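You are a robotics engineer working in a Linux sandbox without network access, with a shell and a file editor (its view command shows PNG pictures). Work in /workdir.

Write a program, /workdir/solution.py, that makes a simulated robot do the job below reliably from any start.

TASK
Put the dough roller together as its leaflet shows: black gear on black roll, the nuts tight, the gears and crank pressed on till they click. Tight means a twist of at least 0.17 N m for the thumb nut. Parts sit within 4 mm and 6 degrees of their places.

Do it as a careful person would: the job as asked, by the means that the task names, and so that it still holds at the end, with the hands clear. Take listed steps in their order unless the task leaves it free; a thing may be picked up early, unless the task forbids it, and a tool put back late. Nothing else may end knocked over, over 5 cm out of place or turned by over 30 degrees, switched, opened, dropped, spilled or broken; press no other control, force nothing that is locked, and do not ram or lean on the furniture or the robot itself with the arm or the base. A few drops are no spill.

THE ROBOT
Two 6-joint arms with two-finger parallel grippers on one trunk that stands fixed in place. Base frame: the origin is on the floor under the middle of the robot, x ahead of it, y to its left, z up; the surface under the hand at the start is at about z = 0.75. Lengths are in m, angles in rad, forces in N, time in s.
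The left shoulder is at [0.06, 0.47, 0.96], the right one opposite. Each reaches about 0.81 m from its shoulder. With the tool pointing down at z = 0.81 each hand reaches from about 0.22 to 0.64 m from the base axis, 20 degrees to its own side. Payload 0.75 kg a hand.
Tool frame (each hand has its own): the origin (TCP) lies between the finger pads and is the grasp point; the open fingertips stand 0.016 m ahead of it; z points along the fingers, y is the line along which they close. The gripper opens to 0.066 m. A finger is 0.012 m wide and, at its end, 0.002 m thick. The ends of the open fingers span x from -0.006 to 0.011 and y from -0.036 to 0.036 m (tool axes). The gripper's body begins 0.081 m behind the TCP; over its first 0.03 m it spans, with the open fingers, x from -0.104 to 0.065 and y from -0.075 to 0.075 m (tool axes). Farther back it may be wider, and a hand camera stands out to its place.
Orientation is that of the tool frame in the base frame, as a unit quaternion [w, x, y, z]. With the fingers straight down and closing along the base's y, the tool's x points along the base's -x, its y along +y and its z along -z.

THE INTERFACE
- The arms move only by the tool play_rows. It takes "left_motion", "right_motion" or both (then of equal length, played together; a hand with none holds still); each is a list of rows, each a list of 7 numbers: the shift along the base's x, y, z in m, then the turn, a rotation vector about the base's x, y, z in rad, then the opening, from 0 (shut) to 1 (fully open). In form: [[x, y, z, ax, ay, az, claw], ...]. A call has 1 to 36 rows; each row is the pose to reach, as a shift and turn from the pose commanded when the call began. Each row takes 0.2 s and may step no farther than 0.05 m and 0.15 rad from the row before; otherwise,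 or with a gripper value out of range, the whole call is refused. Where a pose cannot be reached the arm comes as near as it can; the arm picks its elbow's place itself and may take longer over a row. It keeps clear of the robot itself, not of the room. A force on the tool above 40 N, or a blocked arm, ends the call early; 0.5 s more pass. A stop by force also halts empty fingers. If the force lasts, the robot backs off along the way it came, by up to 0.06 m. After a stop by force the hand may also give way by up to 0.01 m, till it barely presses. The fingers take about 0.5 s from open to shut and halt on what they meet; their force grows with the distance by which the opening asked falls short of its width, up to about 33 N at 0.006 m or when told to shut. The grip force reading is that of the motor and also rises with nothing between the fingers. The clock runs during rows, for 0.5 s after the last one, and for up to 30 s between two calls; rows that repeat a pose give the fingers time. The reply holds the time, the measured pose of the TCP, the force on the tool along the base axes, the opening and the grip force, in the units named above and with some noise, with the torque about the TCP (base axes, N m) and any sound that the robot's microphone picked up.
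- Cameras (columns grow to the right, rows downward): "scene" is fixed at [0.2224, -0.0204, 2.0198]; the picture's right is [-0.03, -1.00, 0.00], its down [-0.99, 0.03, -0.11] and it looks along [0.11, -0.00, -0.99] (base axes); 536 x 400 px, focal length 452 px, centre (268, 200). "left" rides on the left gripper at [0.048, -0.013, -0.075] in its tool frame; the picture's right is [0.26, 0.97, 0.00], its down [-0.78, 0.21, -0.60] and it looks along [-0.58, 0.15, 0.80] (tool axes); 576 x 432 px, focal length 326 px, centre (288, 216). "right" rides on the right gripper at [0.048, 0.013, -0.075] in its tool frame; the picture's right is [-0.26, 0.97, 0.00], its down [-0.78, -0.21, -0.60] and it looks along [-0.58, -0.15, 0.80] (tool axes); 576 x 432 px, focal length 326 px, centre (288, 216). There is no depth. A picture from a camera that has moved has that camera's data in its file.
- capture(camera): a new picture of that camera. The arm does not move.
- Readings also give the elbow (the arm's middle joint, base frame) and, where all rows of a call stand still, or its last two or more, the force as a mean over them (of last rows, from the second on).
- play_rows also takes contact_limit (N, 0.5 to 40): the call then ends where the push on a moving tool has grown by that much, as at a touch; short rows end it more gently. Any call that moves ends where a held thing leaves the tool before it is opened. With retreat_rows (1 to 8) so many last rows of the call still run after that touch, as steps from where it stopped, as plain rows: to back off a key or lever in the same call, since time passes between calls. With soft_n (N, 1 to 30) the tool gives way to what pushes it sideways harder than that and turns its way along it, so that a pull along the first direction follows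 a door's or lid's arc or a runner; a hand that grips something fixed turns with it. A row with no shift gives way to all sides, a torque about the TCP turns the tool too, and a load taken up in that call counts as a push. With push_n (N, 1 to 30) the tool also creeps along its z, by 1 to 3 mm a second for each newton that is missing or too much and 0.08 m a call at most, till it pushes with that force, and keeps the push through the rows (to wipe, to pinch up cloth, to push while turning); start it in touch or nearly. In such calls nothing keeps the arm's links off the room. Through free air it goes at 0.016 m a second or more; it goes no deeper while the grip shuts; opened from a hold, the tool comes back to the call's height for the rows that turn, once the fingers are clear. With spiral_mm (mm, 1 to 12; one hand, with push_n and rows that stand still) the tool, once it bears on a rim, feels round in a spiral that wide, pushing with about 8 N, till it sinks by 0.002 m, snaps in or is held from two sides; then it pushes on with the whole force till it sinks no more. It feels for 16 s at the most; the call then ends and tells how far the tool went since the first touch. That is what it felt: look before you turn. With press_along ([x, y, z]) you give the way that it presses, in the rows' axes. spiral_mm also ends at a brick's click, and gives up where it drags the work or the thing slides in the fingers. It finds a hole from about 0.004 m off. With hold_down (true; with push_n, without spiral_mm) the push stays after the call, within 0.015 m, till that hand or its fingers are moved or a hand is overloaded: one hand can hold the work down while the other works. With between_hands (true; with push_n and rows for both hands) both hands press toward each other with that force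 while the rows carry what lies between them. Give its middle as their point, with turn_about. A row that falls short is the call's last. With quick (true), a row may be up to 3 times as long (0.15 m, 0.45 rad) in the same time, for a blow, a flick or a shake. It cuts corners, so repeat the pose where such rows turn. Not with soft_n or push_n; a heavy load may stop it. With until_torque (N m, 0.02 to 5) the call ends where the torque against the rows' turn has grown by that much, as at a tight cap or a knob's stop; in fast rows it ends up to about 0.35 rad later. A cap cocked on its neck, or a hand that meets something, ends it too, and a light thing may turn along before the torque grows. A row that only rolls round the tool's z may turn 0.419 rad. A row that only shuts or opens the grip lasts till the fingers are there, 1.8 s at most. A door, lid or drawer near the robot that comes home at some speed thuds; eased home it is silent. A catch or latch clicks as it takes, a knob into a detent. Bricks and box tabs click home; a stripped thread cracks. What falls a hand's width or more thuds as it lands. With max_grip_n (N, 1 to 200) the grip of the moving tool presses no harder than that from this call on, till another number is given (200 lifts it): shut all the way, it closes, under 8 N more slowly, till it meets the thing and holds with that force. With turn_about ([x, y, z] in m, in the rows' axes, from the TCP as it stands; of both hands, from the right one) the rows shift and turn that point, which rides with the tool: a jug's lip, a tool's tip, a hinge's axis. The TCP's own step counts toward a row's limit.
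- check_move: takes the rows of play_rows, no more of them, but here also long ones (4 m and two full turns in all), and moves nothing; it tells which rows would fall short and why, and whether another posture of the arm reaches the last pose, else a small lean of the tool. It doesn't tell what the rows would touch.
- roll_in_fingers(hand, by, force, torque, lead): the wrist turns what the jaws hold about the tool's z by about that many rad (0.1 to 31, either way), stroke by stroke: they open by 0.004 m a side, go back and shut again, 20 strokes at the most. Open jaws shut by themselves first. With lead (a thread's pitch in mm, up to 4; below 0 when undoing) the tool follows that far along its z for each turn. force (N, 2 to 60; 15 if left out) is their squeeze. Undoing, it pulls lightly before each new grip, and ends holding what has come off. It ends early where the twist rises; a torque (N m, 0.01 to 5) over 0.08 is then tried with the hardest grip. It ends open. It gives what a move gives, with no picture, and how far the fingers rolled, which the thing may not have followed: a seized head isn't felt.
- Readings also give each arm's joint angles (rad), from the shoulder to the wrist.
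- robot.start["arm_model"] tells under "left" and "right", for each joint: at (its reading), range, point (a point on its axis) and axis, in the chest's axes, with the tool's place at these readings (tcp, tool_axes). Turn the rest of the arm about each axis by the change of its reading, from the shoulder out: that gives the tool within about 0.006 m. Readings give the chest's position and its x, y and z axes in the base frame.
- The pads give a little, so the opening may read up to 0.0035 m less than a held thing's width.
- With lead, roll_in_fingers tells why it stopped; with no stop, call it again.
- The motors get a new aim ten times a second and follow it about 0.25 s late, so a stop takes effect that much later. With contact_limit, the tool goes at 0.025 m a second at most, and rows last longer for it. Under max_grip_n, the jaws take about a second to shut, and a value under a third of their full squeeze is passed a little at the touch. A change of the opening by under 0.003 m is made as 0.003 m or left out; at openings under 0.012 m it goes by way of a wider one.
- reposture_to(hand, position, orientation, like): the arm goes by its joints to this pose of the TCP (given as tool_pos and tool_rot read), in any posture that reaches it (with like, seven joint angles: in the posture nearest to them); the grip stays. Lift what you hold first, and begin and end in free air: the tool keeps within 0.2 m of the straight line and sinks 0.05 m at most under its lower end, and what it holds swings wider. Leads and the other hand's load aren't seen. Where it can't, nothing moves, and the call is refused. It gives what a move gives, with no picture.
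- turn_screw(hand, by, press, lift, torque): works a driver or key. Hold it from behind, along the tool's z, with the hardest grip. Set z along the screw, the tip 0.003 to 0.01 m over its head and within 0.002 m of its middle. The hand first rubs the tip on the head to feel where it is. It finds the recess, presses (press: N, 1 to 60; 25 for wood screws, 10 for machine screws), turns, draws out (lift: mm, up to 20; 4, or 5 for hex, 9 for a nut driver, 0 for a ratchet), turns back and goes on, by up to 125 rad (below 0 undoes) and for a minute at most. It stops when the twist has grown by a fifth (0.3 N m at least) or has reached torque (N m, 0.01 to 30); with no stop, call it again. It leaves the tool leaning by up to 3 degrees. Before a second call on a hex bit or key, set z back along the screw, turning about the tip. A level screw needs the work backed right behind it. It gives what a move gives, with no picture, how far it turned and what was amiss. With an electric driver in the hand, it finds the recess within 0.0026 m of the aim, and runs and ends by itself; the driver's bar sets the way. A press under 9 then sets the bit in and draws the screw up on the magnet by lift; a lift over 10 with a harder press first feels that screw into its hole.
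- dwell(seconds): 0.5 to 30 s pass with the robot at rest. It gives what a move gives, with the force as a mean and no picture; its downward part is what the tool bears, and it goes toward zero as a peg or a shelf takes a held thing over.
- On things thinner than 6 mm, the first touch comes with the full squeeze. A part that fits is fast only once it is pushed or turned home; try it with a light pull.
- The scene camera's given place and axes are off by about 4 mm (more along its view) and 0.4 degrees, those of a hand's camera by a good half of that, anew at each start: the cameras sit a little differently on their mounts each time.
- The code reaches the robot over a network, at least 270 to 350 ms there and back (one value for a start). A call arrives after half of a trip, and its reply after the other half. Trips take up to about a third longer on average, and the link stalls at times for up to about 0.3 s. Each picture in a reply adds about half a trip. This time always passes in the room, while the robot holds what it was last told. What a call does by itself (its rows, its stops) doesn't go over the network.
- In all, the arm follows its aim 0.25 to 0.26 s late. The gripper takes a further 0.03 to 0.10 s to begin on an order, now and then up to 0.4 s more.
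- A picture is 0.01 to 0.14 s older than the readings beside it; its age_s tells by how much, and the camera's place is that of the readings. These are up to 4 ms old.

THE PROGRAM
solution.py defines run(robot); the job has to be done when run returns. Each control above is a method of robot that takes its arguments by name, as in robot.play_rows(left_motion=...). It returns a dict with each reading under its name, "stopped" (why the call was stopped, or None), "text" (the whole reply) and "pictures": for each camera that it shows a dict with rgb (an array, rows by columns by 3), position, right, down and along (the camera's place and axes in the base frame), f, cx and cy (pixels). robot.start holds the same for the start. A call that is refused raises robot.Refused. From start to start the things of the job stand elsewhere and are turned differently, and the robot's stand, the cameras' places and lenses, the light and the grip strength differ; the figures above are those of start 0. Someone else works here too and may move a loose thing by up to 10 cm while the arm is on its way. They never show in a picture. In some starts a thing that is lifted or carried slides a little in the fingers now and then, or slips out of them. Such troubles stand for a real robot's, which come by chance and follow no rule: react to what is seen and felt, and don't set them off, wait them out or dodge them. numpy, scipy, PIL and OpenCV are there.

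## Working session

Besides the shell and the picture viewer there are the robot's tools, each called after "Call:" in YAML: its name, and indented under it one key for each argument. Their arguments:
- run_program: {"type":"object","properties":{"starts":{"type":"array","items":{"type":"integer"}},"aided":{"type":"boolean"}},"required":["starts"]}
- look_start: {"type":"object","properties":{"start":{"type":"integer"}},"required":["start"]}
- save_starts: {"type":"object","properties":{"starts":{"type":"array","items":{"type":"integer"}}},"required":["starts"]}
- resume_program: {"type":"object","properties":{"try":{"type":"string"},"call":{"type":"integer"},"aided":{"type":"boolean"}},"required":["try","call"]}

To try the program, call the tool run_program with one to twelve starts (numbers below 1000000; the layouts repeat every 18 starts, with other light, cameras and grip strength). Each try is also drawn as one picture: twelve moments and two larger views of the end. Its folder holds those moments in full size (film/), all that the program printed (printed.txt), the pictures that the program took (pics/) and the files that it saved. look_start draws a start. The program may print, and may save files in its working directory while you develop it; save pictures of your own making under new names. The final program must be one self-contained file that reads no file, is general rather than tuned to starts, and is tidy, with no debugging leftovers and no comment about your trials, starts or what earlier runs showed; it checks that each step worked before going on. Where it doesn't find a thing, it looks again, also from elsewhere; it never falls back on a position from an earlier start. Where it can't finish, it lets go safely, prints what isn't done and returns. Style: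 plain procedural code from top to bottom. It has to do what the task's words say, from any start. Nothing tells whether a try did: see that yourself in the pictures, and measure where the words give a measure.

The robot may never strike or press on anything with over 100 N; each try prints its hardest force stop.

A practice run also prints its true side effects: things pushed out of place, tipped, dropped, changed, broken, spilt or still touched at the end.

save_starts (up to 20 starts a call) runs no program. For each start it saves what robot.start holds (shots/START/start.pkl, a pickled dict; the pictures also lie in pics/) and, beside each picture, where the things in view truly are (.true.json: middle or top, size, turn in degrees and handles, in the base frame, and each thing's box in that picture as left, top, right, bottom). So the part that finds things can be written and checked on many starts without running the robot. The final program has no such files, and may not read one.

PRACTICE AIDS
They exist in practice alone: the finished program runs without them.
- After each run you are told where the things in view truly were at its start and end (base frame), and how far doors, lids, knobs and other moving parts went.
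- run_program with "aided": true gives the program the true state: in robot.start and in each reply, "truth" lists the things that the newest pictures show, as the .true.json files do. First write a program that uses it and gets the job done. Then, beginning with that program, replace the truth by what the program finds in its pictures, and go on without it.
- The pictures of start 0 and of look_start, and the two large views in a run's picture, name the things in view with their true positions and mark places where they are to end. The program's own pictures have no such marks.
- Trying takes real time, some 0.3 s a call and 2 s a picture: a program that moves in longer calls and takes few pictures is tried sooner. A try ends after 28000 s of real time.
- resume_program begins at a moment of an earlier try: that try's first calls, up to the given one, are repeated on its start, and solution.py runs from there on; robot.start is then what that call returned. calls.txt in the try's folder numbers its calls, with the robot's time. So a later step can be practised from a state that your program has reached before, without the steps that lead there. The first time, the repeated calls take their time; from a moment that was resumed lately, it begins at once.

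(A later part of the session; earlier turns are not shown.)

```bash
cd /workdir && cat src/75_handling.py src/77_pushing.py
```

```text
# ---------------------------------------------------------------- picking up and putting down

def sight(thing):
    """Looks once more at a part that the hand is about to take. Returns its pose as this hand sees it from here."""
    shape, views, others = thing['shape'], thing['views'], all_but(thing)
    if thing.get('started') and shape['name'] == 'tray':
        return frame_seen(views[-1]) @ inv(frame_pose()) @ thing['T']
    lean = 0.004 if lies_flat(shape, thing['T']) else 0.05
    found = fit(views, shape, thing['T'], belief([0.004] * 3 + [lean, lean, 0.1]), (10, 7, 5, 3, 2), others, 1.8)
    last = judge(views[-1:], shape, dict(counts=found['counts'][-1:], edges=found['edges'][-1:], seen=found['seen'][-1:]), others)
    note('  sight', round(last['quality'], 2), found['counts'][-1], difference(found['seen'][-1], thing['T'])[:3] * 1000)  #dev
    snap('sight', views[-1:], shape, found['seen'][-1:])  #dev
    if last['quality'] < 0.3 or mismatch(shape, found['seen'][-1], thing['T']) > 0.012:
        raise Setback(f"the {shape['name']} is not where it was")
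    return aligned(shape, found['seen'][-1], thing['T'])


def grip(arm, grasp):
    """Shuts the fingers and checks that they have met something as wide as the grasp."""
    set_fingers(arm, 0, 2)
    note('  grip', round(arm['width'] * 1000, 1), 'of', round(grasp['width'] * 1000, 1))  #dev
    return max(grasp['width'] - 0.005, 0.3 * grasp['width']) < arm['width'] < grasp['width'] + 0.004


def let_go(arm, opening):
    """Eases the arm, opens the fingers and draws the hand back."""
    thing, arm['held'] = arm['held'], None
    if thing:
        thing.update(T=tool_of(arm) @ thing['in hand'], state='loose', views=[])
    follow(arm, arm['q'], hold=0)
    set_fingers(arm, opening, 2)
    tools = np.array([backed(tool_of(arm), share * STAND_OFF) for share in (1, 0.7, 0.4, 0.2)])
    rooms = np.where(np.isfinite(postures(arm, tools)).any((1, 2)), hand_room(tools, opening, obstacles()), -1)
    glide(arm, tools[np.minimum(rooms, 0.003).argmax()], 0.008)


def approach(thing, hold):
    """Brings the open hand round a part, steered by its camera. Returns the part's pose as the hand last saw it."""
    arm, grasp, shape = hold['arm'], hold['grasp'], thing['shape']
    on_part, T = inv(thing['T']) @ hold['tool'], thing['T']
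    park(other_arm(arm))
    arm['claw'] = grasp['opening'] / OPEN
    travel(arm, straight(arm, backed(hold['tool'], STAND_OFF), 0.02, hold['q'])[-1])
    near = 0.004 + min(0.02, np.max(TIP - apply(inv(on_part), shape['corners'])[:, 2]))
    for distance in (near + 0.004, near):
        thing['views'] = thing['views'][-3:] + [look(arm['hand'])]
        T = sight(thing)
        tool = T @ on_part
        if distance > near:
            glide(arm, backed(tool, distance))
        else:
            line_up(arm, backed(tool, distance), tool[:3, 3], tool[:3, 2], 0.02, max(0.0005, (grasp['opening'] - grasp['width']) / 12))
    low = room_gap(apply(hold['tool'], hand_points(grasp['opening'])[:8])).min() < 0.0012
    glide(arm, shifted(tool, -0.004 * EZ * low), 0.005, None if low else 0.0012)
    note('  at grasp', difference(tool_of(arm), tool)[:3] * 1000, 'low' * int(low))  #dev
    return T


def centred(tool, T, grasp):
    """The part's pose in tool axes once the shutting fingers have squared it between them."""
    in_hand = inv(tool) @ T
    planned = inv(grasp['tools'][0])
    point, axis = apply(in_hand, grasp['point']), in_hand[:3, :3] @ planned[1, :3]
    return nudged(in_hand, np.r_[-point[1] * EY, np.cross(axis, EY)], point)


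def has_lost(arm):
    return arm['width'] < max(arm['held']['gripped'] - 0.0045, 0.4 * arm['held']['gripped'])


def check_grip(arm):
    """Notices if the fingers have lost what they held."""
    thing = arm['held']
    if thing and has_lost(arm):
        T = tool_of(arm) @ thing['in hand']
        corners = apply(T, thing['shape']['corners'])
        thing.update(state='loose', started=False, views=[], T=shifted(T, -EZ * (corners[:, 2] - floor_under(corners)).min()))
        thing.pop('way', None)
        thing['grasp']['cost'] += 1
        arm['held'] = None
        raise Setback(f"the {thing['shape']['name']} has slipped out of the fingers")


def is_blinded(arm):
    """The held tray fills the picture of the hand's camera with bare metal."""
    return arm['held']['shape']['name'] == 'tray'


def see_held(arm, view):
    """Finds the held part's pose in the fingers. It is taken to lie as it was gripped unless the picture clearly says otherwise."""
    check_grip(arm)
    thing, tool = arm['held'], tool_pose(arm, view['joints'][arm['hand']])
    if is_blinded(arm):
        thing['T'] = tool @ thing['in hand']
        return
    shape, expected, pad = thing['shape'], tool @ thing['as gripped'], apply(tool, (0, 0, 0.01))
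    L, others = lever(expected[:3, 3], pad), all_but(thing)

    def fitted(slide, spin, spreads, reaches):
        guess = nudged(expected, np.r_[tool[:3, [0, 2]] @ slide, spin * tool[:3, 1]], pad)
        return judge([view], shape, fit([view], shape, guess, L.T @ belief(spreads, tool[:3, :3]) @ L, reaches, others, 0.05), others)
    found = fitted((0, 0), 0, [0.001, 0.0003, 0.001, 0.005, 0.006, 0.005], (9, 6, 4, 3, 2))
    doubtful = found['quality'] < 0.9 * thing.get('held quality', 0.62)
    fits = [fitted((0, 0), spin, [0.002, 0.0004, 0.002, 0.04, 0.06, 0.03], (16, 11, 7, 4, 3, 2)) for spin in [0] + [0.1, -0.1, 0.25, -0.25] * int(doubtful)]
    fits += [fitted(slide, 0, [0.003, 0.0004, 0.003, 0.01, 0.02, 0.01], (14, 10, 7, 4, 3, 2)) for slide in list(circle(0.006, sides=6)) * int(doubtful)]
    slid = max(fits, key=lambda f: f['quality'])
    note('  held', round(found['quality'], 2), round(slid['quality'], 2), found['counts'], len(fits), *[difference(inv(tool) @ aligned(shape, f['T'], expected), thing['as gripped']) * [1000, 1000, 1000, 57, 57, 57] for f in (found, slid)], round(arm['width'] * 1000, 1))  #dev
    if slid['quality'] > max(found['quality'] + 0.04, 0.3):
        if mismatch(shape, slid['T'], found['T']) > 0.002:
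            thing['correction'] = np.eye(4)
        found = slid
        thing['as gripped'] = inv(tool) @ aligned(shape, slid['T'], expected)
    snap('held', [view], shape, found['seen'], others)  #dev
    if found['quality'] > 0.25:
        thing['in hand'] = inv(tool) @ aligned(shape, found['T'], expected) @ thing['correction']
        thing['held quality'] = max(found['quality'], thing.get('held quality', 0.62) - 0.03)
    thing['T'] = tool @ thing['in hand']


def pick(thing, hold):
    arm, grasp = hold['arm'], hold['grasp']
    twin = inv(thing['T']) @ hold['T']
    T = approach(thing, hold) @ twin
    tool = tool_of(arm)
    if not grip(arm, grasp):
        grasp['cost'] += 0.5
        let_go(arm, grasp['opening'])
        raise Setback(f"the fingers missed the {thing['shape']['name']}")
    thing.pop('held quality', None)
    thing.update({'state': 'held', 'gripped': arm['width'], 'grasp': grasp, 'correction': np.eye(4)})
    thing.setdefault('first place', hold['T'])
    thing['in hand'] = thing['as gripped'] = centred(tool, T, grasp)
    arm['held'] = thing
    glide(arm, shifted(tool_of(arm), -way_out(thing)), 0.006)
    thing.pop('way', None)
    see_held(arm, look(arm['hand']))


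def tool_for(arm, T):
    return T @ inv(arm['held']['in hand'])


def carry_to(arm, T, like):
    """Carries the held part through free air to a pose and looks at it there."""
    travel(arm, nearest_posture(arm, tool_for(arm, T), like))
    view = look(arm['hand'])
    see_held(arm, view)
    return view


def set_down(arm, hold):
    """Stands the held part on the table."""
    thing = arm['held']
    thing.pop('way', None)
    carry_to(arm, shifted(hold['T'], 0.035 * EZ), hold['q'])
    glide(arm, tool_for(arm, shifted(hold['T'], 0.004 * EZ)), 0.008)
    for depth in (0.003, 0.006):
        goal = tool_for(arm, shifted(hold['T'], -depth * EZ))
        follow(arm, straight(arm, goal, 0.002))
        note('  down', depth, difference(tool_of(arm), goal)[:3] * 1000)  #dev
        if tool_of(arm)[2, 3] - goal[2, 3] > 0.002:
            break
    let_go(arm, thing['grasp']['opening'])
    thing['T'] = settled(thing['shape'], thing['T'])


def put_down(arm):
    """Frees the hand: stands the part on a free spot, puts a roll back on its rack or, failing all else, lays the part down as it hangs."""
    thing, cloud, h = arm['held'], obstacles(), HANDS.index(arm['hand'])
    shape = thing['shape']
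    grasps = [dict(thing['grasp'], tools=twins_of(shape) @ inv(thing['in hand']))]
    hanging = unit(np.vstack([-EZ, np.c_[circle(0.6, sides=4), -np.ones(4)]]) @ thing['in hand'][:3, :3])
    for ups in (None, shape['rests'], hanging):
        on_rack = 'roll' in shape['name'] and ups is not hanging
        where = site(thing['first place'], -0.045 * EZ, grasps) if on_rack else staging(shape, grasps, cloud, ups=ups)
        for _ in range(3):
            hold = None
            while not hold and where['least'][:, h].min(initial=np.inf) < np.inf:
                hold = settle(where, where['least'][:, h, 0].argmin(), h, 0, grasps, cloud)
            if not hold:
                break
            try:
                return set_down(arm, hold)
            except Setback as setback:
                note('  not put down', setback)  #dev
                if not arm['held']:
                    return
                where['least'][norm(where['places'][:, :3, 3] - hold['T'][:3, 3]) < 0.03] = np.inf




# ---------------------------------------------------------------- pushing a part to where it can be gripped

SHUT = dict(opening=0, width=0)


def shut_hand_at(arm, tip):
    """A random pose of the shut hand with its tip at a spot, leaning outward as a far reach needs it."""
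    out = tip - arm['shoulder']
    R = turns(2, np.arctan2(out[1], out[0]) + RNG.normal(0, 0.3)) @ turns(1, np.pi - RNG.uniform(0, 1.05)) @ turns(2, np.pi * RNG.integers(2))
    return pose(tip - R @ (0.003, 0, TIP), R)


def first_touch(tool, points, way):
    """How far along a way from this pose the shut hand is when it first touches some points, and the point that it touches."""
    local, distances = apply(inv(tool), points), np.arange(-0.04, 0.02, 0.001)
    shifts = distances[:, None, None] * (way @ tool[:3, :3])
    close = np.flatnonzero(hand_gap(local - shifts[4::8], 0).min(0) < 0.005)
    gaps = hand_gap(local[close] - shifts, 0)
    k = np.argmax(gaps.min(1, initial=1) < 0.0005)
    return (distances[k], points[close[gaps[k].argmin()]]) if k else (np.nan, None)


def stroke(arm, thing, points, feet, way):
    """A random stroke of the shut hand that moves a part this way: from the side, which turns it too, or pressed on its top.
    Returns the hand's first and last pose, the part's poses on the way and how doubtful the stroke is; None if it is of no use."""
    tip, pressing = points[RNG.integers(len(points))], RNG.random() < 0.3
    tool, toward = shut_hand_at(arm, tip), -EZ if pressing else unit(way)
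    if tip[2] < floor_under(tip[None])[0] + 0.005 or not np.isfinite(postures(arm, tool)).any():
        return None
    near = nearby(points, tip[None], 0.04)
    distance, touch = first_touch(tool, near, toward)
    if touch is None:
        return None
    foot = touch + unit(way) * 0.6 * (touch[2] - floor_under(touch[None])[0])
    tipping = max(0.004 - cv2.pointPolygonTest(feet, tuple(foot[:2] / MM), True) * MM, 0)
    spread, track = 0.85 * feet.reshape(-1, 2).std(0) * MM, [thing['T']]
    for share in np.arange(6) / 6:
        lever_arm = (touch + share * way - apply(track[-1], thing['shape']['middle'])) * (1, 1, 0)
        swing = np.cross(lever_arm, way / 6) / (spread @ spread + lever_arm @ lever_arm)
        track.append(nudged(track[-1], np.r_[way / 6, swing * (not pressing)], touch + share * way))
    turned = norm(difference(track[-1], track[0])[3:])
    tool = shifted(tool, toward * distance)
    errors = 0.004 * np.array([np.cross(unit(way), EZ), unit(way) if pressing else 0.6 * EZ])
    righting = np.cross(tool[:3, 2], -EZ) * 4 * max(-way @ unit(tip - arm['shoulder']), 0) * pressing
    if turned < 1.1:
        return dict(first=shifted(tool, toward * (0.006 if pressing else -0.008)), track=np.array(track), back=-toward * 0.006, arm=arm,
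                    last=nudged(tool, np.r_[way - 0.006 * pressing * EZ, righting], touch),
                    doubt=150 * tipping + 0.3 * pressing + 0.5 * turned + 8 * norm(way),
                    misses=lambda: np.array([first_touch(shifted(tool, error), near, toward)[0] for error in np.vstack([errors, -errors])]))


def hindrance(placed, start, tree):
    """For sets of a part's points, the gap to other things and whether the part would have had to climb a step or leave the table."""
    gaps = np.minimum(tree.query(placed, distance_upper_bound=0.05)[0], placed[..., 1] - TABLE['right']).min(-1)
    climbing = floor_under(placed + 0.002 * unit(placed - start + 1e-9)) > np.maximum(start[:, 2] - 0.001, floor_under(start) + 0.001)
    return gaps, (climbing | ~on_table(placed, 0.01)).any(-1)


def reach_to(placed):
    return np.min([norm((placed.mean(-2) - arm['shoulder'])[..., :2]) for arm in ARMS.values()], 0)


def is_open(track, points, tree):
    placed = np.array([apply(T, points) for T in track])
    gaps, stuck = hindrance(placed[1:], placed[0], tree)
    return gaps.min() > min(tree.query(placed[0])[0].min() - 0.0005, 0.006) and not stuck.any() and reach_to(placed[-1]) < max(reach_to(placed[0]), 0.715)


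def way_left(points, tree):
    """For a part shifted by whole centimetres, how far it still has to slide, round what is in its way, to lie well within reach and in the open."""
    placed = points + np.dstack([*np.mgrid[-30:31, -30:31], np.zeros((61, 61))])[:, :, None] * 0.01
    gaps, stuck = hindrance(placed, points, tree)
    tolls = 0.06 * (stuck | (gaps < 0.004)) + 0.02 * (reach_to(placed) > 0.71)
    left = np.where((reach_to(placed) < 0.54) & (gaps > 0.025) & ~stuck, 0, 9.0)
    for _ in range(70):
        left = np.minimum(left, ndimage.grey_erosion(left, structure=-0.01 * np.hypot(*np.mgrid[-1:2, -1:2])) + tolls)
    return left


def is_sound(option, cloud):
    """Whether the arm can make a stroke, and the fingers meet the part squarely even if they are a little off."""
    option['q'], end = (stance(option['arm'], option[end], SHUT, -0.035 * EZ, cloud, 0.003)[1] for end in ('first', 'last'))
    if option['q'] is None or end is None or np.abs(option['q'] - end).max() > 1.2:
        return False
    misses = option['misses']()
    return bool(np.all(np.abs(misses[::2]) < 0.0045) and np.all(misses < 0.008))


def best_stroke(thing):
    """The stroke after which a part is easiest to pick up or, if it takes more than one, that with the most gain."""
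    shape, cloud, options = thing['shape'], obstacles(thing), []
    own, tree, grasps = cloud_of(shape), cKDTree(cloud), grasps_of(shape)
    points = apply(thing['T'], own)
    heights = points[:, 2] - floor_under(points)
    feet = cv2.convexHull((points[heights < heights.min() + 0.003, :2] / MM).astype(np.float32))
    left = way_left(evenly(points, 100), tree)
    arms = [arm for arm in ARMS.values() if norm((points - arm['shoulder'])[:, :2]).min() < 0.75]
    for k in range(2500 * len(arms)):
        option = stroke(arms[k % len(arms)], thing, points, feet, turns(2, RNG.uniform(0, 2 * np.pi))[0] * RNG.uniform(0.02, 0.085))
        if option and is_open(option['track'], evenly(own, 150), tree):
            shift = apply(option['track'][-1], shape['middle']) - middle_of(thing)
            gain = left[30, 30] - ndimage.map_coordinates(left, 30 + 100 * shift[:2, None], order=1)[0]
            options.append(dict(option, doubt=option['doubt'] - 25 * np.clip(gain, -0.04, norm(shift))))
    options = sorted(options, key=lambda option: option['doubt'])[:500]
    if options:
        ends = site([option['track'][-1] for option in options], -0.045 * EZ, grasps, np.array([option['doubt'] for option in options]))
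        goal = staging(shape, grasps, cloud)
        while holds := cheapest_way(ends, None, goal, grasps, cloud)[1]:
            if is_sound(options[holds[0]['place']], cloud):
                note('  strokes', len(options), holds[0]['grasp']['point'] * 1000)  #dev
                return options[holds[0]['place']]
            ends['least'][holds[0]['place']] = np.inf
    for option in options:
        if is_sound(option, cloud):
            return option
    raise Setback(f"no way to take hold of the {shape['name']}")


def push_free(thing):
    """Slides or turns a part that can't be gripped as it lies."""
    best = best_stroke(thing)
    arm, first, last = best['arm'], best['first'], best['last']
    note('PUSH', thing['shape']['name'], arm['hand'], 'press' * int(best['back'][2] > 0), difference(best['track'][-1], thing['T']) * [1000, 1000, 1000, 57, 57, 57], first[:3, 2], apply(inv(thing['T']), apply(first, (0.003, 0, TIP))) * 1000)  #dev
    park(other_arm(arm))
    arm['claw'] = 0.0
    travel(arm, straight(arm, shifted(first, 0.035 * EZ), 0.02, best['q'])[-1])
    glide(arm, shifted(first, 0.004 * EZ + 1.5 * best['back'][2] * EZ), 0.008, 0.002)
    for tool, step in ((first, 0.003), (last, 0.004), (shifted(last, best['back']), 0.004), (shifted(last, best['back'] + 0.03 * EZ), 0.008)):
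        follow(arm, straight(arm, tool, step))
        note('  pushing', difference(tool_of(arm), tool)[:3] * 1000, felt(arm))  #dev
    thing.update(T=best['track'][-1], views=[])
```

```bash
cd /workdir && cat src/80_fitting.py
```

```text
# ---------------------------------------------------------------- putting parts into their seats

GIVE = np.array([6.4, 3.5, 2.2, 14, 7.4, 75]) * 1e-3
NUT_TWIST = 0.3
WRIST_END = 2.7


def move_frame(T):
    """The frame has been shifted, and with it all that is mounted on it."""
    frame = things_named('frame')[0]
    shift = lying_at(T[:3, 3], np.arctan2(T[1, 0], T[0, 0])) @ inv(lying_at(frame['T'][:3, 3], np.arctan2(frame['T'][1, 0], frame['T'][0, 0])))
    for thing in [frame] + [step['thing'] for step in STEPS if step['thing']]:
        thing['T'] = shift @ thing['T']


def fit_frame(views, others=()):
    """The frame in some views: where it is believed to be or, if that fits clearly better, shifted."""
    frame = things_named('frame')[0]
    fits = [fit(views, frame['shape'], frame['T'], belief([spread, spread, 0.0003, 0.001, 0.001, 5 * spread]), reaches, all_but(frame) + list(others), 2)
            for spread, reaches in ((0.001, (10, 7, 5, 3, 2)), (0.008, (26, 18, 12, 8, 5, 3, 2)))]
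    steady, moved = (found['edges'] @ found['counts'] / (found['counts'].sum() + 20) for found in fits)
    found = fits[int(moved > steady + 0.03)]
    note('  frame', round(steady, 2), round(moved, 2), found['counts'], difference(found['seen'][-1], frame['T']) * [1000, 1000, 1000, 57, 57, 57])  #dev
    snap('frame', views, frame['shape'], found['seen'], all_but(frame))  #dev
    if max(steady, moved) < 0.22 and found['counts'].sum() > 200:
        frame['lost'] = True
        raise Setback('the frame is not where it was')
    if moved > max(steady + 0.1, 0.55) and found['counts'].sum() > 200 and mismatch(frame['shape'], fits[1]['T'], frame['T']) > 0.008:
        note('FRAME MOVED')  #dev
        move_frame(fits[1]['T'])
    return found


def frame_seen(view):
    """The frame's pose as this view shows it, which takes the arm's remaining error out."""
    found = fit_frame([view])
    return found['seen'][0] if found['edges'][0] > 0.25 and found['counts'][0] > 30 else frame_pose()


def anchor(views, others=()):
    """Sets the cameras' poses right by the frame in their pictures."""
    found = fit_frame(views, others)
    for view, seen, edges, count in zip(views, found['seen'], found['edges'], found['counts']):
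        if edges > 0.25 and count > 30:
            view['T'] = frame_pose() @ inv(seen) @ view['T']


def second_look(arm):
    """One camera tells badly how the held part lies. The other hand's looks from the side, and the part's pose is corrected."""
    thing, helper, tool = arm['held'], other_arm(arm), tool_of(arm)
    shape, blinded, pad = thing['shape'], is_blinded(arm), apply(tool, (0, 0, 0.01))
    fingers = [solid + EY * arm['width'] / 2 for solid in KINDS['finger']['solids']]
    gripper = dict(shape=make_shape(mirrored(fingers, 1) + [box(*(corners.T.ravel() / MM)) for corners in BODY], 20), T=tool)
    others, thing['T'] = all_but(thing) + [gripper], tool @ thing['in hand']
    views = close_views(helper, marks_of(thing), 2 + blinded, others, [] if blinded else [dict(T=tool @ arm['mount'])])
    park(helper)
    view = look(arm['hand'])
    see_held(arm, view)
    in_camera, count = inv(view['T']) @ thing['T'], len(views)
    views += [] if blinded else [view]
    if not count:
        return
    anchor(views, [gripper])
    own = view['T'] @ in_camera

    def fitted(T, reaches):
        return judge(views, shape, fit(views, shape, T, belief([0.004] * 3 + [0.03] * 3), reaches, others, 0.5), others)
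    found = max([fitted(own, reaches) for reaches in ((6, 4, 3, 2), (14, 10, 7, 5, 3, 2))], key=lambda f: f['quality'])
    changes = [np.r_[0, 0, 0, angle * tool[:3, 1]] for angle in (0.12, -0.12, 0.25, -0.25, 0.4, -0.4, 0.55, -0.55)]
    changes += [np.r_[tool[:3, [0, 2]] @ slide, 0, 0, 0] for slide in circle(0.006, sides=6)]
    slid = max([fitted(nudged(own, change, pad), (14, 10, 7, 5, 3, 2)) for change in changes], key=lambda f: f['quality'])
    note('  second look', round(found['quality'], 2), round(slid['quality'], 2), found['counts'], found['edges'], *[difference(inv(frame_pose()) @ aligned(shape, f['T'], own), inv(frame_pose()) @ own) * [1000, 1000, 1000, 57, 57, 57] for f in (found, slid)], truth_error(shape, found['T']))  #dev
    found = slid if slid['quality'] > found['quality'] + 0.04 else found
    snap('second', views, shape, found['seen'], others)  #dev
    if found['quality'] > 0.3 and found['counts'][:count].sum() > 25:
        T = aligned(shape, found['T'], own)
        thing['in hand'] = thing['in hand'] @ inv(own) @ T
        if mismatch(shape, T, own) < 0.004:
            thing['correction'] = thing['correction'] @ inv(own) @ T
        else:
            thing.update({'as gripped': thing['in hand'], 'correction': np.eye(4)})


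def leading_point(shape, T, way):
    """The middle of the side of a part that goes in first."""
    corners = apply(T, shape['corners'])
    return T[:3, 3] + way * np.max((corners - T[:3, 3]) @ way)


def left_to_go(arm, T, way):
    return (T[:3, 3] - (tool_of(arm) @ arm['held']['in hand'])[:3, 3]) @ way


def seat_seen(arm, place, step):
    """Looks at the held part and the frame. Returns the pose of the seat (place, in the frame's axes) and the way in."""
    view = look(arm['hand'])
    see_held(arm, view)
    frame = frame_pose() if is_blinded(arm) else frame_seen(view)
    return frame @ place, frame[:3, :3] @ step['way']


def hover(arm, place, step, height, within=0.4 * MM):
    """Lines the held part up with its seat, at a height before it."""
    shape = arm['held']['shape']
    for _ in range(3):
        T, way = seat_seen(arm, place, step)
        tool = tool_for(arm, shifted(T, -way * height))
        far = miss(arm, tool)
        if far > 0.003:
            glide(arm, tool, 0.006)
        line_up(arm, tool, leading_point(shape, shifted(T, -way * height), way), way, min(shape['radius'], 0.05), within)
        if far < 15 * within:
            break
    return T, way


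def check_hold(arm, place):
    """Makes sure that the hand will have room at the seat, with the part as it now lies in the fingers."""
    if hand_room(tool_for(arm, frame_pose() @ place)[None], arm['held']['grasp']['opening'], obstacles())[0] < -0.0015:
        raise Setback(f"the {arm['held']['shape']['name']} has turned too far in the fingers")


def come_before(arm, hold, place, step):
    """Carries the held part to where it is still clear of the frame, and lines it up there."""
    T, way, cloud = frame_pose() @ place, frame_pose()[:3, :3] @ step['way'], obstacles()
    check_hold(arm, place)
    height = step['entry'] + 0.013
    q = nearest_posture(arm, tool_for(arm, shifted(T, -way * height)), hold['q'])
    while clearance(arm, q, arm['width'], cloud)[0] < 0.009 and height < step['entry'] + 0.05:
        if not np.any(np.abs(postures(arm, tool_for(arm, shifted(T, -way * (height + 0.005))))[0] - q).max(1) < 0.5):
            break
        height += 0.005
        q = nearest_posture(arm, tool_for(arm, shifted(T, -way * height)), q)
    travel(arm, q)
    if height > step['entry'] + 0.014:
        hover(arm, place, step, height, 0.8 * MM)


def rub(arm, way, radius):
    """Takes the held part round a small loop with the light joints, while it bears gently along the way."""
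    shape, centre, along = arm['held']['shape'], arm['q'], np.outer(way, way)
    point = leading_point(shape, tool_of(arm) @ arm['held']['in hand'], way)
    J, outward = jacobian(arm, centre, point), unit(np.cross(way, point - arm['shoulder']))
    weights = np.block([[np.eye(3), 0 * along], [0 * along, min(shape['radius'], 0.05) * (0.35 * np.eye(3) + 0.65 * along)]])
    angles = np.linspace(0, 2 * np.pi, 17)[:, None]
    ring = np.cos(angles) * outward + np.sin(angles) * np.cross(way, outward)
    loop = np.c_[radius * ring, np.sin(3 * angles) * way * min(0.4 * radius / shape['radius'], 0.03)]
    A = weights @ J
    qs = centre + np.linalg.solve(A.T @ A + np.diag([1e-5, 10, 2e-3, 1e-5, 1e-5, 1e-5]), A.T @ weights @ loop.T).T
    ways = np.clip(np.diff(np.vstack([centre, qs]), axis=0) / 0.0006, -1, 1) * (1, 0, 1, 1, 1, 1)
    ways[0, 2] = 0
    aims = resting_aim(arm, qs) + 0.9 * ways * friction_band(arm, centre) + GIVE * ((4 * way + 0.6 * np.cross(way, ring)) @ J[:3])
    play({arm['hand']: np.vstack([aims, resting_aim(arm, qs[-1]) + GIVE * (4 * way @ J[:3])])})


def feel_in(arm, T, way, end, enough):
    """Slides the held part on till it is so far from its seat (end), in short steps that keep any touch gentle.
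    Where it is held up farther out than is enough, it is rubbed round the spot till it slips in."""
    radii, lead, left, rubbed_at = [], 0, left_to_go(arm, T, way), np.inf
    log = []  #dev
    while left > end and not has_lost(arm):
        stride = np.clip(left - end + 0.001, 0.0025, 0.0035)
        follow(arm, straight(arm, tool_for(arm, shifted(T, -way * (left - stride - lead))), 0.0018), hold=1)
        gone = left - left_to_go(arm, T, way)
        lead = np.clip(lead + 0.5 * (stride - gone), -0.002, 0.002)
        log.append(where(arm, T, way))  #dev
        if gone < 0.35 * stride:
            if left < rubbed_at - 0.004:
                radii, rubbed_at = [0.003, 0.0022, 0.0013], left
            if left - gone < enough or not radii:
                break
            rub(arm, way, radii.pop())
            lead /= 2
            log.append('R' + where(arm, T, way))  #dev
        left = left_to_go(arm, T, way)
    note('  feel', ' '.join(log))  #dev


def enter(arm, place, step, entry, end, enough):
    """Puts the held part in from a height (entry) and looks whether it has come far enough. Returns the seat's pose and the way in."""
    across = np.eye(3)[np.abs(step['way']) < 0.5]
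    for attempt, offset in enumerate(np.vstack([np.zeros((3, 2)), circle(0.002, sides=4)]) @ across):
        if is_blinded(arm) and attempt == 0:
            hover(arm, place, step, entry + 0.006, 1.5 * MM)
        if is_blinded(arm) or attempt in (1, 2, 5):
            second_look(arm)
            check_hold(arm, place)
        T, way = hover(arm, shifted(place, offset), step, entry + 0.003)
        feel_in(arm, T, way, end, enough)
        seen, way = seat_seen(arm, place, step)
        note('  entry', step['name'], attempt, round(left_to_go(arm, T, way) * 1000, 1), 'seen', where(arm, seen, way), 'of', enough * 1000)  #dev
        if left_to_go(arm, seen, way) < enough + min(attempt, 2) * MM:
            return seen, way
        glide(arm, shifted(tool_of(arm), -way * max(entry + 0.004 - left_to_go(arm, seen, way), 0.005)), 0.005)
    raise Setback(f"the {step['name']} does not go in")


def start_in(arm, place, step, started):
    """Brings the held part as far as it goes without force. The cover passes the nuts and the gears a little aside."""
    name, entry = step['name'], 0.008 if started else step['entry']
    if started and name in FASTENED:
        return seat_seen(arm, place, step)
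    if name in PRESSED:
        return enter(arm, place, step, entry, entry - 0.009, entry - 0.006)
    if name == 'nut':
        return enter(arm, place, step, entry, 0.003, 0.009)
    if name == 'cover':
        return enter(arm, shifted(place, 0.0025 * EX), step, entry, 0.0105, 0.0125)
    return enter(arm, place, step, entry, -0.004, 0.003)


def lower_cover(arm, T, way):
    """Leans the cover's outer wall on the boss that guides it and slides it down."""
    T = shifted(T, -0.004 * T[:3, 0])
    glide(arm, tool_for(arm, shifted(T, -way * 0.0105)))
    feel_in(arm, T, way, -0.004, 0.003)
    return True


def bed_in(arm, T, way):
    """Rubs the tray on the base, so that it drops between the ridges that hold it."""
    rub(arm, way, 0.0025)
    note('  bedded', where(arm, T, way))  #dev
    return True


def press_on(arm, T, way):
    """Presses a gear or the crank along its shaft till it snaps home. The joints are aimed so that the push is straight."""
    SOUNDS.clear()
    force, left = 0, left_to_go(arm, T, way)
    for _ in range(40):
        stride = 0.008 if left > 0.012 else 0.003
        aims = aims_along(arm, straight(arm, tool_for(arm, shifted(T, -way * (left - stride))), 0.002))[0]
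        play({arm['hand']: aims + GIVE * (way @ jacobian(arm, arm['q'], T[:3, 3] - way * left)[:3]) * force})
        gone, left = left - left_to_go(arm, T, way), left_to_go(arm, T, way)
        note('  press', force, 'left', round(left * 1000, 1), felt(arm), difference(tool_of(arm), tool_for(arm, shifted(T, -way * left))) * [1000, 1000, 1000, 57, 57, 57])  #dev
        if any('snap' in sound or 'click' in sound for sound in SOUNDS):
            return True
        if force > 42 or left < -0.012 or has_lost(arm):
            break
        force = force + 4 if gone < 0.4 * stride else max(force - 2 * (gone > stride), 0)
    return False


def tighten(arm):
    """Turns on in small steps with the full grip. Returns whether the twist rose to what a tight nut takes."""
    set_fingers(arm, 0, max_grip_n=200)
    twists = [0]
    for turned in range(16):
        reply = spin(arm, 0.06 if twists[-1] < 0.18 else 0.03)
        twists.append(-np.array(reply[arm['hand'] + '_torque']) @ tool_of(arm)[:3, 2])
        note('   twist', round(twists[-1], 2), round(arm['q'][5], 3))  #dev
        if twists[-1] > NUT_TWIST or (turned > 3 and twists[-1] < 0.11):
            break
    return max(twists) > NUT_TWIST - 0.05


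def screw_on(arm, T, way):
    """Runs a nut down its stud with strokes of the wrist and tightens it. The fingertips stay above the bar's rib."""
    if not is_along_stud(arm['held']['grasp']):
        return False
    turned = 0
    for _ in range(14):
        set_fingers(arm, 0, max_grip_n=15)
        if arm['width'] < 0.019:
            break
        before = arm['q'][5] * arm['side']
        stopped = spin(arm, max(WRIST_END - 0.6 - before, 0.01), until_torque=0.12)['stopped']
        turned += arm['q'][5] * arm['side'] - before
        note('  stroke', round(turned, 1), bool(stopped), in_frame(arm), felt(arm))  #dev
        if (stopped or turned > 36 or arm['held'].get('started')) and tighten(arm):
            return True
        set_fingers(arm, 0.0315, max_grip_n=200)
        R = tool_of(arm)[:3, :3]
        tool = pose(T[:3, 3] - way * (0.0095 + TIP), turn(np.cross(R[:, 2], way)) @ R)
        if miss(arm, tool) > 0.0018:
            glide(arm, tool, 0.004, 0.0015)
        spin(arm, -WRIST_END - arm['q'][5] * arm['side'])
    return False


def drive_home(arm, T, way, name):
    """Finishes what was started. Returns whether it felt right; the part stays where it is in any case."""
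    finish = press_on if name in PRESSED else {'nut': screw_on, 'cover': lower_cover, 'tray': bed_in}.get(name)
    try:
        return not finish or finish(arm, T, way)
    except Setback as setback:
        note('SETBACK in finishing', setback)  #dev
        return False


def is_seated(step, offset):
    """Whether a part is in its place. The rolls have some end play, which the gears and the crank share; the tray has play too,
    but must lie flat. A nut's lean can't be told, and the crank turns freely."""
    name = step['name']
    play = 0.003 * (name in PRESSED or 'roll' in name)
    shift = offset[:3] - np.clip(offset[0], -play, play) * EX
    if name == 'tray':
        return norm(shift[:2]) < 0.0042 and abs(shift[2]) < 0.002 and norm(offset[3:5]) < 0.02 and abs(offset[5]) < 0.075
    return norm(shift[:2]) < 0.003 and abs(shift[2]) < 0.0028 and (name == 'nut' or norm(offset[3 + (name == 'crank'):]) < 0.075)


def check_seat(arm, thing, step):
    """Measures how a part sits in the frame. Returns its offset from its place (a shift and a turn in the frame's axes),
    or None if it is not clearly seen there."""
    shape, others, views = thing['shape'], all_but(thing), [look(arm['hand'])]
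    home = aligned(shape, frame_pose() @ step['T'], thing['T'])

    def fitted(T, spreads, reaches):
        prior = belief(spreads, frame_pose()[:3, :3])
        return judge(views, shape, fit(views, shape, T, prior, reaches, others, 0.5), others)
    for count in (1, 2):
        views += close_views(arm, marks_of(thing), count, others, views)
        anchor(views)
        free = max([fitted(T, [0.004] * 3 + [0.08] * 3, (12, 8, 6, 4, 3, 2)) for T in (home, thing['T'])], key=lambda f: f['quality'])
        slid = shifted(home, np.clip(free['T'][:3, 3] - home[:3, 3], -0.004, 0.004) * (1, 1, 0))
        seated = max([fitted(T, [0.002, 0.002, 0.0005, 0.005, 0.005, 0.02], (5, 4, 3, 2)) for T in (home, slid)], key=lambda f: f['quality'])
        found = free if free['quality'] > seated['quality'] + 0.04 else seated
        T = aligned(shape, found['T'], home)
        offset = difference(inv(frame_pose()) @ T, inv(frame_pose()) @ home)
        note('  seat', round(seated['quality'], 2), round(free['quality'], 2), found['counts'], offset * [1000, 1000, 1000, 57, 57, 57], 'truth', truth_seat(step))  #dev
        snap('seat', views[-count - 1:], shape, found['seen'][-count - 1:], others)  #dev
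        if found['quality'] > 0.4 and is_seated(step, offset):
            break
    if found['quality'] < 0.33:
        return None
    thing.update(T=T, views=views)
    return offset
```

```bash
cd /workdir && cat src/85_frame.py src/90_job.py
```

```text
# ---------------------------------------------------------------- bringing the frame within reach

STUDS = np.array([(x, y, 0.114) for x in (-0.0701, 0.0701) for y in (-0.0441, 0.0441)])
FOOTPRINT = np.array([(x, y, 0) for x in np.linspace(-0.125, 0.125, 26) for y in np.linspace(-0.075, 0.075, 16)])


def working_place():
    """The place nearest to the frame's own from which each stud can be reached with a hand pointing straight down,
    and which leaves room for a hand between the frame and the robot."""
    T = frame_pose()
    xs, ys, yaws = np.meshgrid(np.arange(TABLE['near'] + 0.06, T[0, 3] + 0.005, 0.005), T[1, 3] + np.arange(-0.09, 0.091, 0.005),
                               np.arctan2(T[1, 0], T[0, 0]) + np.radians(np.arange(-12, 12.1, 2)))
    places = poses(np.c_[xs.ravel(), ys.ravel(), np.full(xs.size, T[2, 3])], turns(2, yaws.ravel()))

    def placed(points):
        return points @ np.swapaxes(places[:, :3, :3], 1, 2) + places[:, None, :3, 3]
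    reach = np.min([norm(placed(STUDS)[..., :2] - arm['shoulder'][:2]) for arm in ARMS.values()], 0).max(1)
    outline = placed(FOOTPRINT[[0, 7, 15, -16, -8, -1]])
    cost = norm(places[:, :3, 3] - T[:3, 3]) + 0.1 * np.abs(yaws.ravel() + np.pi / 2) + 300 * np.maximum(reach - 0.555, 0) ** 2
    cost += 3 * np.maximum(TABLE['near'] + 0.004 - outline[..., 0].min(1), 0) + 2 * np.maximum(0.39 - xs.ravel(), 0)
    for board in things_named('rack board', 'gear board'):
        gaps = (np.abs(apply(inv(board['T']), outline)[..., :2]) - board['shape']['solids'][0].max((0, 1))[:2]).max(-1).min(1)
        cost += 30 * np.maximum(0.012 - gaps, 0)
    return places[cost.argmin()]


def between_poses(A, B, count):
    return np.array([nudged(A, difference(B, A) * share) for share in np.linspace(0, 1, count)])


def corridor_to(place):
    return np.vstack([apply(T, FOOTPRINT) for T in between_poses(frame_pose(), place, 4)])


def frame_holds(place):
    """A grasp on the frame for each hand that suits the whole way to the place, with the hands clear of each other."""
    frame = things_named('frame')[0]
    cloud, stops, options = obstacles(frame), between_poses(frame['T'], place, 3), []
    for arm in ARMS.values():
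        options.append([])
        for grasp in grasps_of(frame['shape']):
            stances = [stance(arm, T @ grasp['tools'][0], grasp, -0.002 * EZ, cloud) for T in stops]
            if all(q is not None for _, q in stances) and np.abs(stances[0][1] - stances[-1][1]).max() < 1.5:
                qs = np.array([q for _, q in stances])
                options[-1].append(dict(arm=arm, grasp=grasp, q=qs[0], cost=grasp['cost'] + np.mean([cost for cost, _ in stances]),
                                        balls=arm_balls(arm, qs + joint_error(arm, qs))))
    pairs = [(a, b) for a in options[0] for b in options[1] if a['grasp']['point'][0] < 0 < b['grasp']['point'][0]
             and (norm(a['balls'][0][:, :, None] - b['balls'][0][:, None]) - a['balls'][1] - a['balls'][1][:, None]).min() > 0.015]
    if not pairs:
        raise Setback('no way to hold the frame')
    return min(pairs, key=lambda pair: pair[0]['cost'] + pair[1]['cost'])


def put_aside(thing, keep_out):
    """Moves a loose part to a free spot away from some points."""
    inspect(thing)
    grasps, cloud = grasps_of(thing['shape']), obstacles(thing)
    holds = cheapest_way(site(thing['T'], way_out(thing), grasps), None, staging(thing['shape'], grasps, cloud, keep_out), grasps, cloud)[1]
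    if not holds:
        return push_free(thing)
    pick(thing, holds[0])
    set_down(holds[0]['arm'], holds[1])


def drag(holds, place):
    """Slides the frame to a place with both hands."""
    frame, arms = things_named('frame')[0], [hold['arm'] for hold in holds]
    for arm, hold in zip(arms, holds):
        arm['claw'] = hold['grasp']['opening'] / OPEN
        on_frame = hold['grasp']['tools'][0]
        travel(arm, straight(arm, backed(frame['T'] @ on_frame, STAND_OFF), 0.02, hold['q'])[-1])
        tool = frame_seen(look(arm['hand'])) @ on_frame
        glide(arm, backed(tool, 0.02), within=0.0015)
        glide(arm, tool, 0.005, 0.002)
    if all([grip(arm, hold['grasp']) for arm, hold in zip(arms, holds)]):
        start, lead = frame['T'], np.zeros(6)
        seats = [inv(start) @ tool_of(arm) for arm in arms]
        before = np.array([apply(tool_of(arm), (0, 0, 0.01)) for arm in arms])
        for _ in range(12):
            change = difference(place, frame['T'])
            note('  drag', change * [1000, 1000, 1000, 57, 57, 57], lead[:3] * 1000, [NOW['read'][h + '_contact_force'] for h in ARMS])  #dev
            if norm(change[:2]) < 0.003 and abs(change[5]) < 0.025:
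                break
            goal = nudged(frame['T'], change * min(1, 0.05 / norm(change[:2])))
            stops = between_poses(frame['T'], nudged(goal, lead), 12)[1:]
            paths = {arm['hand']: aims_along(arm, [nearest_posture(arm, T @ on_frame, arm['q']) for T in stops])[0] for arm, on_frame in zip(arms, seats)}
            stopped = play(paths)['stopped']
            after = np.array([apply(tool_of(arm), (0, 0, 0.01)) for arm in arms])
            spin = np.cross(unit(before[1] - before[0]), unit(after[1] - after[0]))[2]
            frame['T'] = nudged(start, np.r_[(after - before).mean(0) * (1, 1, 0), 0, 0, np.arcsin(spin)], before.mean(0))
            lead = np.clip(lead + 0.8 * difference(goal, frame['T']), -np.array([0.025, 0.015, 0, 0, 0, 0.1]), [0.025, 0.015, 0, 0, 0, 0.1])
            if stopped:
                break
        play({arm['hand']: [resting_aim(arm, arm['q'])] * 2 for arm in arms})
    for arm, hold in zip(arms, holds):
        let_go(arm, hold['grasp']['opening'])


def refit_frame():
    """Measures the frame anew with both hands' cameras and adds the pictures to their calibration."""
    frame, views = things_named('frame')[0], []
    for arm in ARMS.values():
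        views += close_views(arm, apply(frame['T'], STUDS * (1, 1, 0.6)), 3, ())
    for reaches in ((16, 12, 8, 6, 4, 3), (4, 3, 2)):
        found = fit(views, frame['shape'], frame['T'], belief(LYING_FLAT), reaches, all_but(frame), 3)
        move_frame(found['T'])
        new = sightings_of(frame, views, found)
        calibrate(SIGHTINGS + new, views)
    note('frame refit', found['edges'], np.array([s['misfit'] for s in new]), truth_error(frame['shape'], frame['T']))  #dev
    SIGHTINGS.extend(new)


def forget_frame():
    """What was seen of the frame so far still calibrates the arms, but no longer tells where the frame is."""
    frame = things_named('frame')[0]
    before = dict(frame)
    SIGHTINGS[:] = [dict(s, thing=before) if s['thing'] is frame else s for s in SIGHTINGS]


def find_frame_again():
    for arm in ARMS.values():
        park(arm)
    forget_frame()
    scene = look('scene')
    move_frame(find_landmark(scene, 'frame', clues([scene], KINDS['frame'], 1, (), 0.07)[0], 0.06, 44)['T'])
    THINGS.pop()
    refit_frame()


def bring_frame_near():
    """Clears one part out of the frame's way or, once that is done or can't be done, drags the frame."""
    place = working_place()
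    corridor = corridor_to(place)
    for thing in lying_on(corridor[:, :2], 0.012):
        if apply(inv(frame_pose()), middle_of(thing))[1] < 0.06 and thing.get('in the way', 0) < 3:
            thing['in the way'] = thing.get('in the way', 0) + 1
            return put_aside(thing, np.vstack([corridor + shift for shift in (0.03 * EY, -0.03 * EY, -0.08 * EX)]))
    holds = frame_holds(place)
    forget_frame()
    drag(holds, place)
    refit_frame()


# ---------------------------------------------------------------- the job

def easiest_part(steps):
    """The part to fetch next for one of these seats; one that was left half in comes first."""
    name = steps[0]['name']
    for step in steps:
        if step['thing']:
            return step['thing']
    if not any(thing['state'] == 'loose' for thing in things_named(name)):
        take_stock(look_round(), 0.3)
    things = [thing for thing in things_named(name) if thing['state'] == 'loose']
    if not things:
        raise Setback(f'no {name} is to be seen')
    return things[0] if len(things) == 1 else min(things, key=lambda thing: min(plan(thing, steps)['cost'], 30) + thing.get('setbacks', 0))


def lying_on(points, margin, *ignored):
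    """The loose parts that come within a margin of some points."""
    tree = cKDTree(points)
    return [thing for thing in loose_things() if not thing.get('started') and all(thing is not other for other in ignored)
            and tree.query(apply(thing['T'], cloud_of(thing['shape']))[:, :points.shape[1]])[0].min() < margin]


def make_room(thing, steps):
    """Moves aside a loose part that keeps the hand from this one or from its seat; failing that, slides this one to a better place."""
    spots = np.array([middle_of(thing)] + [(frame_pose() @ step['T'])[:3, 3] for step in steps])
    others = sorted([other for other in loose_things() if other is not thing], key=lambda other: norm(spots - middle_of(other)).min())[:4]
    if plan(thing, steps, others)['cost'] == np.inf:
        return push_free(thing)
    for ignored in [[other] for other in others] + [others[:count] for count in range(2, len(others) + 1)]:
        if plan(thing, steps, ignored)['cost'] < np.inf:
            return put_aside(ignored[-1], (spots[:, None] + np.c_[circle(0.06), np.zeros(24)]).reshape(-1, 3))


def mount(arm, hold, step):
    """Puts the held part into its seat, lets go and checks it. A part that is left on its way in is marked as started."""
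    thing, name, started = arm['held'], step['name'], arm['held'].get('started')
    if started:
        place = aligned(thing['shape'], step['T'], inv(frame_pose()) @ thing['T'])
    else:
        place = inv(frame_pose()) @ hold['T']
        come_before(arm, hold, place, step)
    thing['way'] = frame_pose()[:3, :3] @ step['way'] * (step['entry'] + 0.015)
    home = drive_home(arm, *start_in(arm, place, step, started), name)
    step['thing'], thing['started'] = thing, name in FASTENED
    let_go(arm, thing['grasp']['opening'])
    if name == 'crank':
        call('dwell', seconds=25)
    offset = None if name in PRESSED and home else check_seat(arm, thing, step)
    if offset is None and name in FASTENED and home:
        offset, thing['T'] = np.zeros(6), frame_pose() @ step['T']
    if offset is None:
        thing['started'] = False
    elif (home or name in PRESSED and started) and is_seated(step, offset):
        step['done'], thing['state'], thing['started'] = True, 'fixed', False
    elif name in FASTENED:
        thing['started'] = norm(np.cross(offset[:3], step['way'])) < 0.004 and -offset[:3] @ step['way'] < step['entry'] - 0.003
    else:
        thing['started'] = name in ('tray', 'cover') and norm(offset[:3]) < 0.015


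def work_on(steps):
    """One carry toward filling one of some seats for the same kind of part."""
    thing = easiest_part(steps)
    for other in lying_on(apply(frame_pose() @ steps[0]['T'], cloud_of(thing['shape'])), 0.003, thing, *things_named(steps[0]['name']))[:1]:
        return put_aside(other, apply(frame_pose(), FOOTPRINT))
    if thing.get('started'):
        steps = [step for step in steps if step['thing'] is thing]
    else:
        inspect(thing)
    way = plan(thing, steps)
    note('PLAN', steps[0]['name'], round(float(way['cost']), 1), *(way['cost'] < np.inf and (way['start']['arm']['hand'], way['start']['grasp']['point'] * 1000, way['start']['tool'][:3, 2], way['end']['tool'][:3, 2], way['step'] and way['step']['T'][:2, 3] * 1000) or ()))  #dev
    if way['cost'] == np.inf and thing.get('started'):
        raise Setback(f"no way to take hold of the {steps[0]['name']} again")
    if way['cost'] == np.inf:
        return make_room(thing, steps)
    thing['setbacks'] = thing.get('setbacks', 0) + 1
    if thing['setbacks'] % 3 == 0 and 'way' not in thing and thing['shape']['round_about'] is None:
        return push_free(thing)
    arm, step = way['start']['arm'], way['step']
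    pick(thing, way['start'])
    thing['setbacks'] = 0
    for other in steps:
        other['thing'] = thing if thing.get('started') else None
    if not step:
        way['start']['grasp']['cost'] += 0.2
        return set_down(arm, way['end'])
    keep(cam='state', state=state(), call=NOW['calls'], tag='picked')  #dev
    mount(arm, way['end'], step)
    note('STEP', step['name'], 'done' if step['done'] else 'NOT DONE')  #dev
    keep(cam='state', state=state(), call=NOW['calls'], tag=step['name'])  #dev


def withdraw(arm):
    """Takes a hand out of a tight spot: a held part back along its way in, an empty hand back along its fingers."""
    thing = arm['held']
    if thing and not thing.get('started'):
        way, qs = way_out(thing), [arm['q']]
        for distance in np.arange(0.005, norm(way) + 0.04, 0.005):
            options = postures(arm, shifted(tool_of(arm), -unit(way) * distance))[0]
            qs += [q for q in options if np.abs(q - qs[-1]).max() < 0.3][:1]
        tight = np.flatnonzero(clearance(arm, qs, arm['width'], obstacles()) < 0.008)
        if len(tight) and len(qs) > 1:
            follow(arm, qs[1:tight[-1] + 3])
    elif thing or arm['claw'] == 0 or clearance(arm, arm['q'], arm['width'], obstacles())[0] < 0.004:
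        let_go(arm, max(arm['width'] + 0.008, 0.02))


def recover():
    """After a setback: frees both hands and, if need be, finds the frame again."""
    for thing in things_named('tray', 'cover'):
        thing['started'] = False
    for arm in ARMS.values():
        for remedy in (check_grip, withdraw, lambda arm: arm['held'] and put_down(arm)):
            try:
                remedy(arm)
            except Setback as setback:
                note('RECOVERY SETBACK', setback)  #dev
                continue
    if things_named('frame')[0].get('lost'):
        find_frame_again()
        things_named('frame')[0]['lost'] = False


def keep_trying(task, finished, attempts):
    """Repeats a task till it is finished, putting things right after each setback."""
    troubled = False
    for _ in range(attempts):
        try:
            if troubled:
                recover()
            if finished():
                break
            troubled = any(arm['held'] for arm in ARMS.values())
            if not troubled:
                task()
        except Setback as setback:
            note('SETBACK', setback)  #dev
            troubled = True
    return finished()


def assemble():
    for name in dict.fromkeys(step['name'] for step in STEPS):
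        steps = [step for step in STEPS if step['name'] == name]
        if not keep_trying(lambda: work_on([step for step in steps if not step['done']]), lambda: all(step['done'] for step in steps), 10 + 6 * len(steps)):
            return


def get_ready():
    views = survey()
    if take_stock(views, 0.45):
        take_stock(views + look_round(), 0.3)
    keep(cam='state', state=state(), call=NOW['calls'], tag='surveyed')  #dev
    keep_trying(bring_frame_near, lambda: norm(working_place()[:3, 3] - frame_pose()[:3, 3]) < 0.009, 12)
    keep(cam='state', state=state(), call=NOW['calls'], tag='ready')  #dev


def clear_hands():
    recover()
    for arm in ARMS.values():
        park(arm)


def run(robot):
    LINK['robot'] = robot
    set_up_arms(robot.start)
    try:
        get_ready()
        assemble()
        clear_hands()
    except Setback as setback:
        print(f'Stopped: {setback}.')
    missing = [step['name'] for step in STEPS if not step['done']]
    print('Not done: ' + ', '.join(missing) if missing else 'The dough roller is put together.')
```

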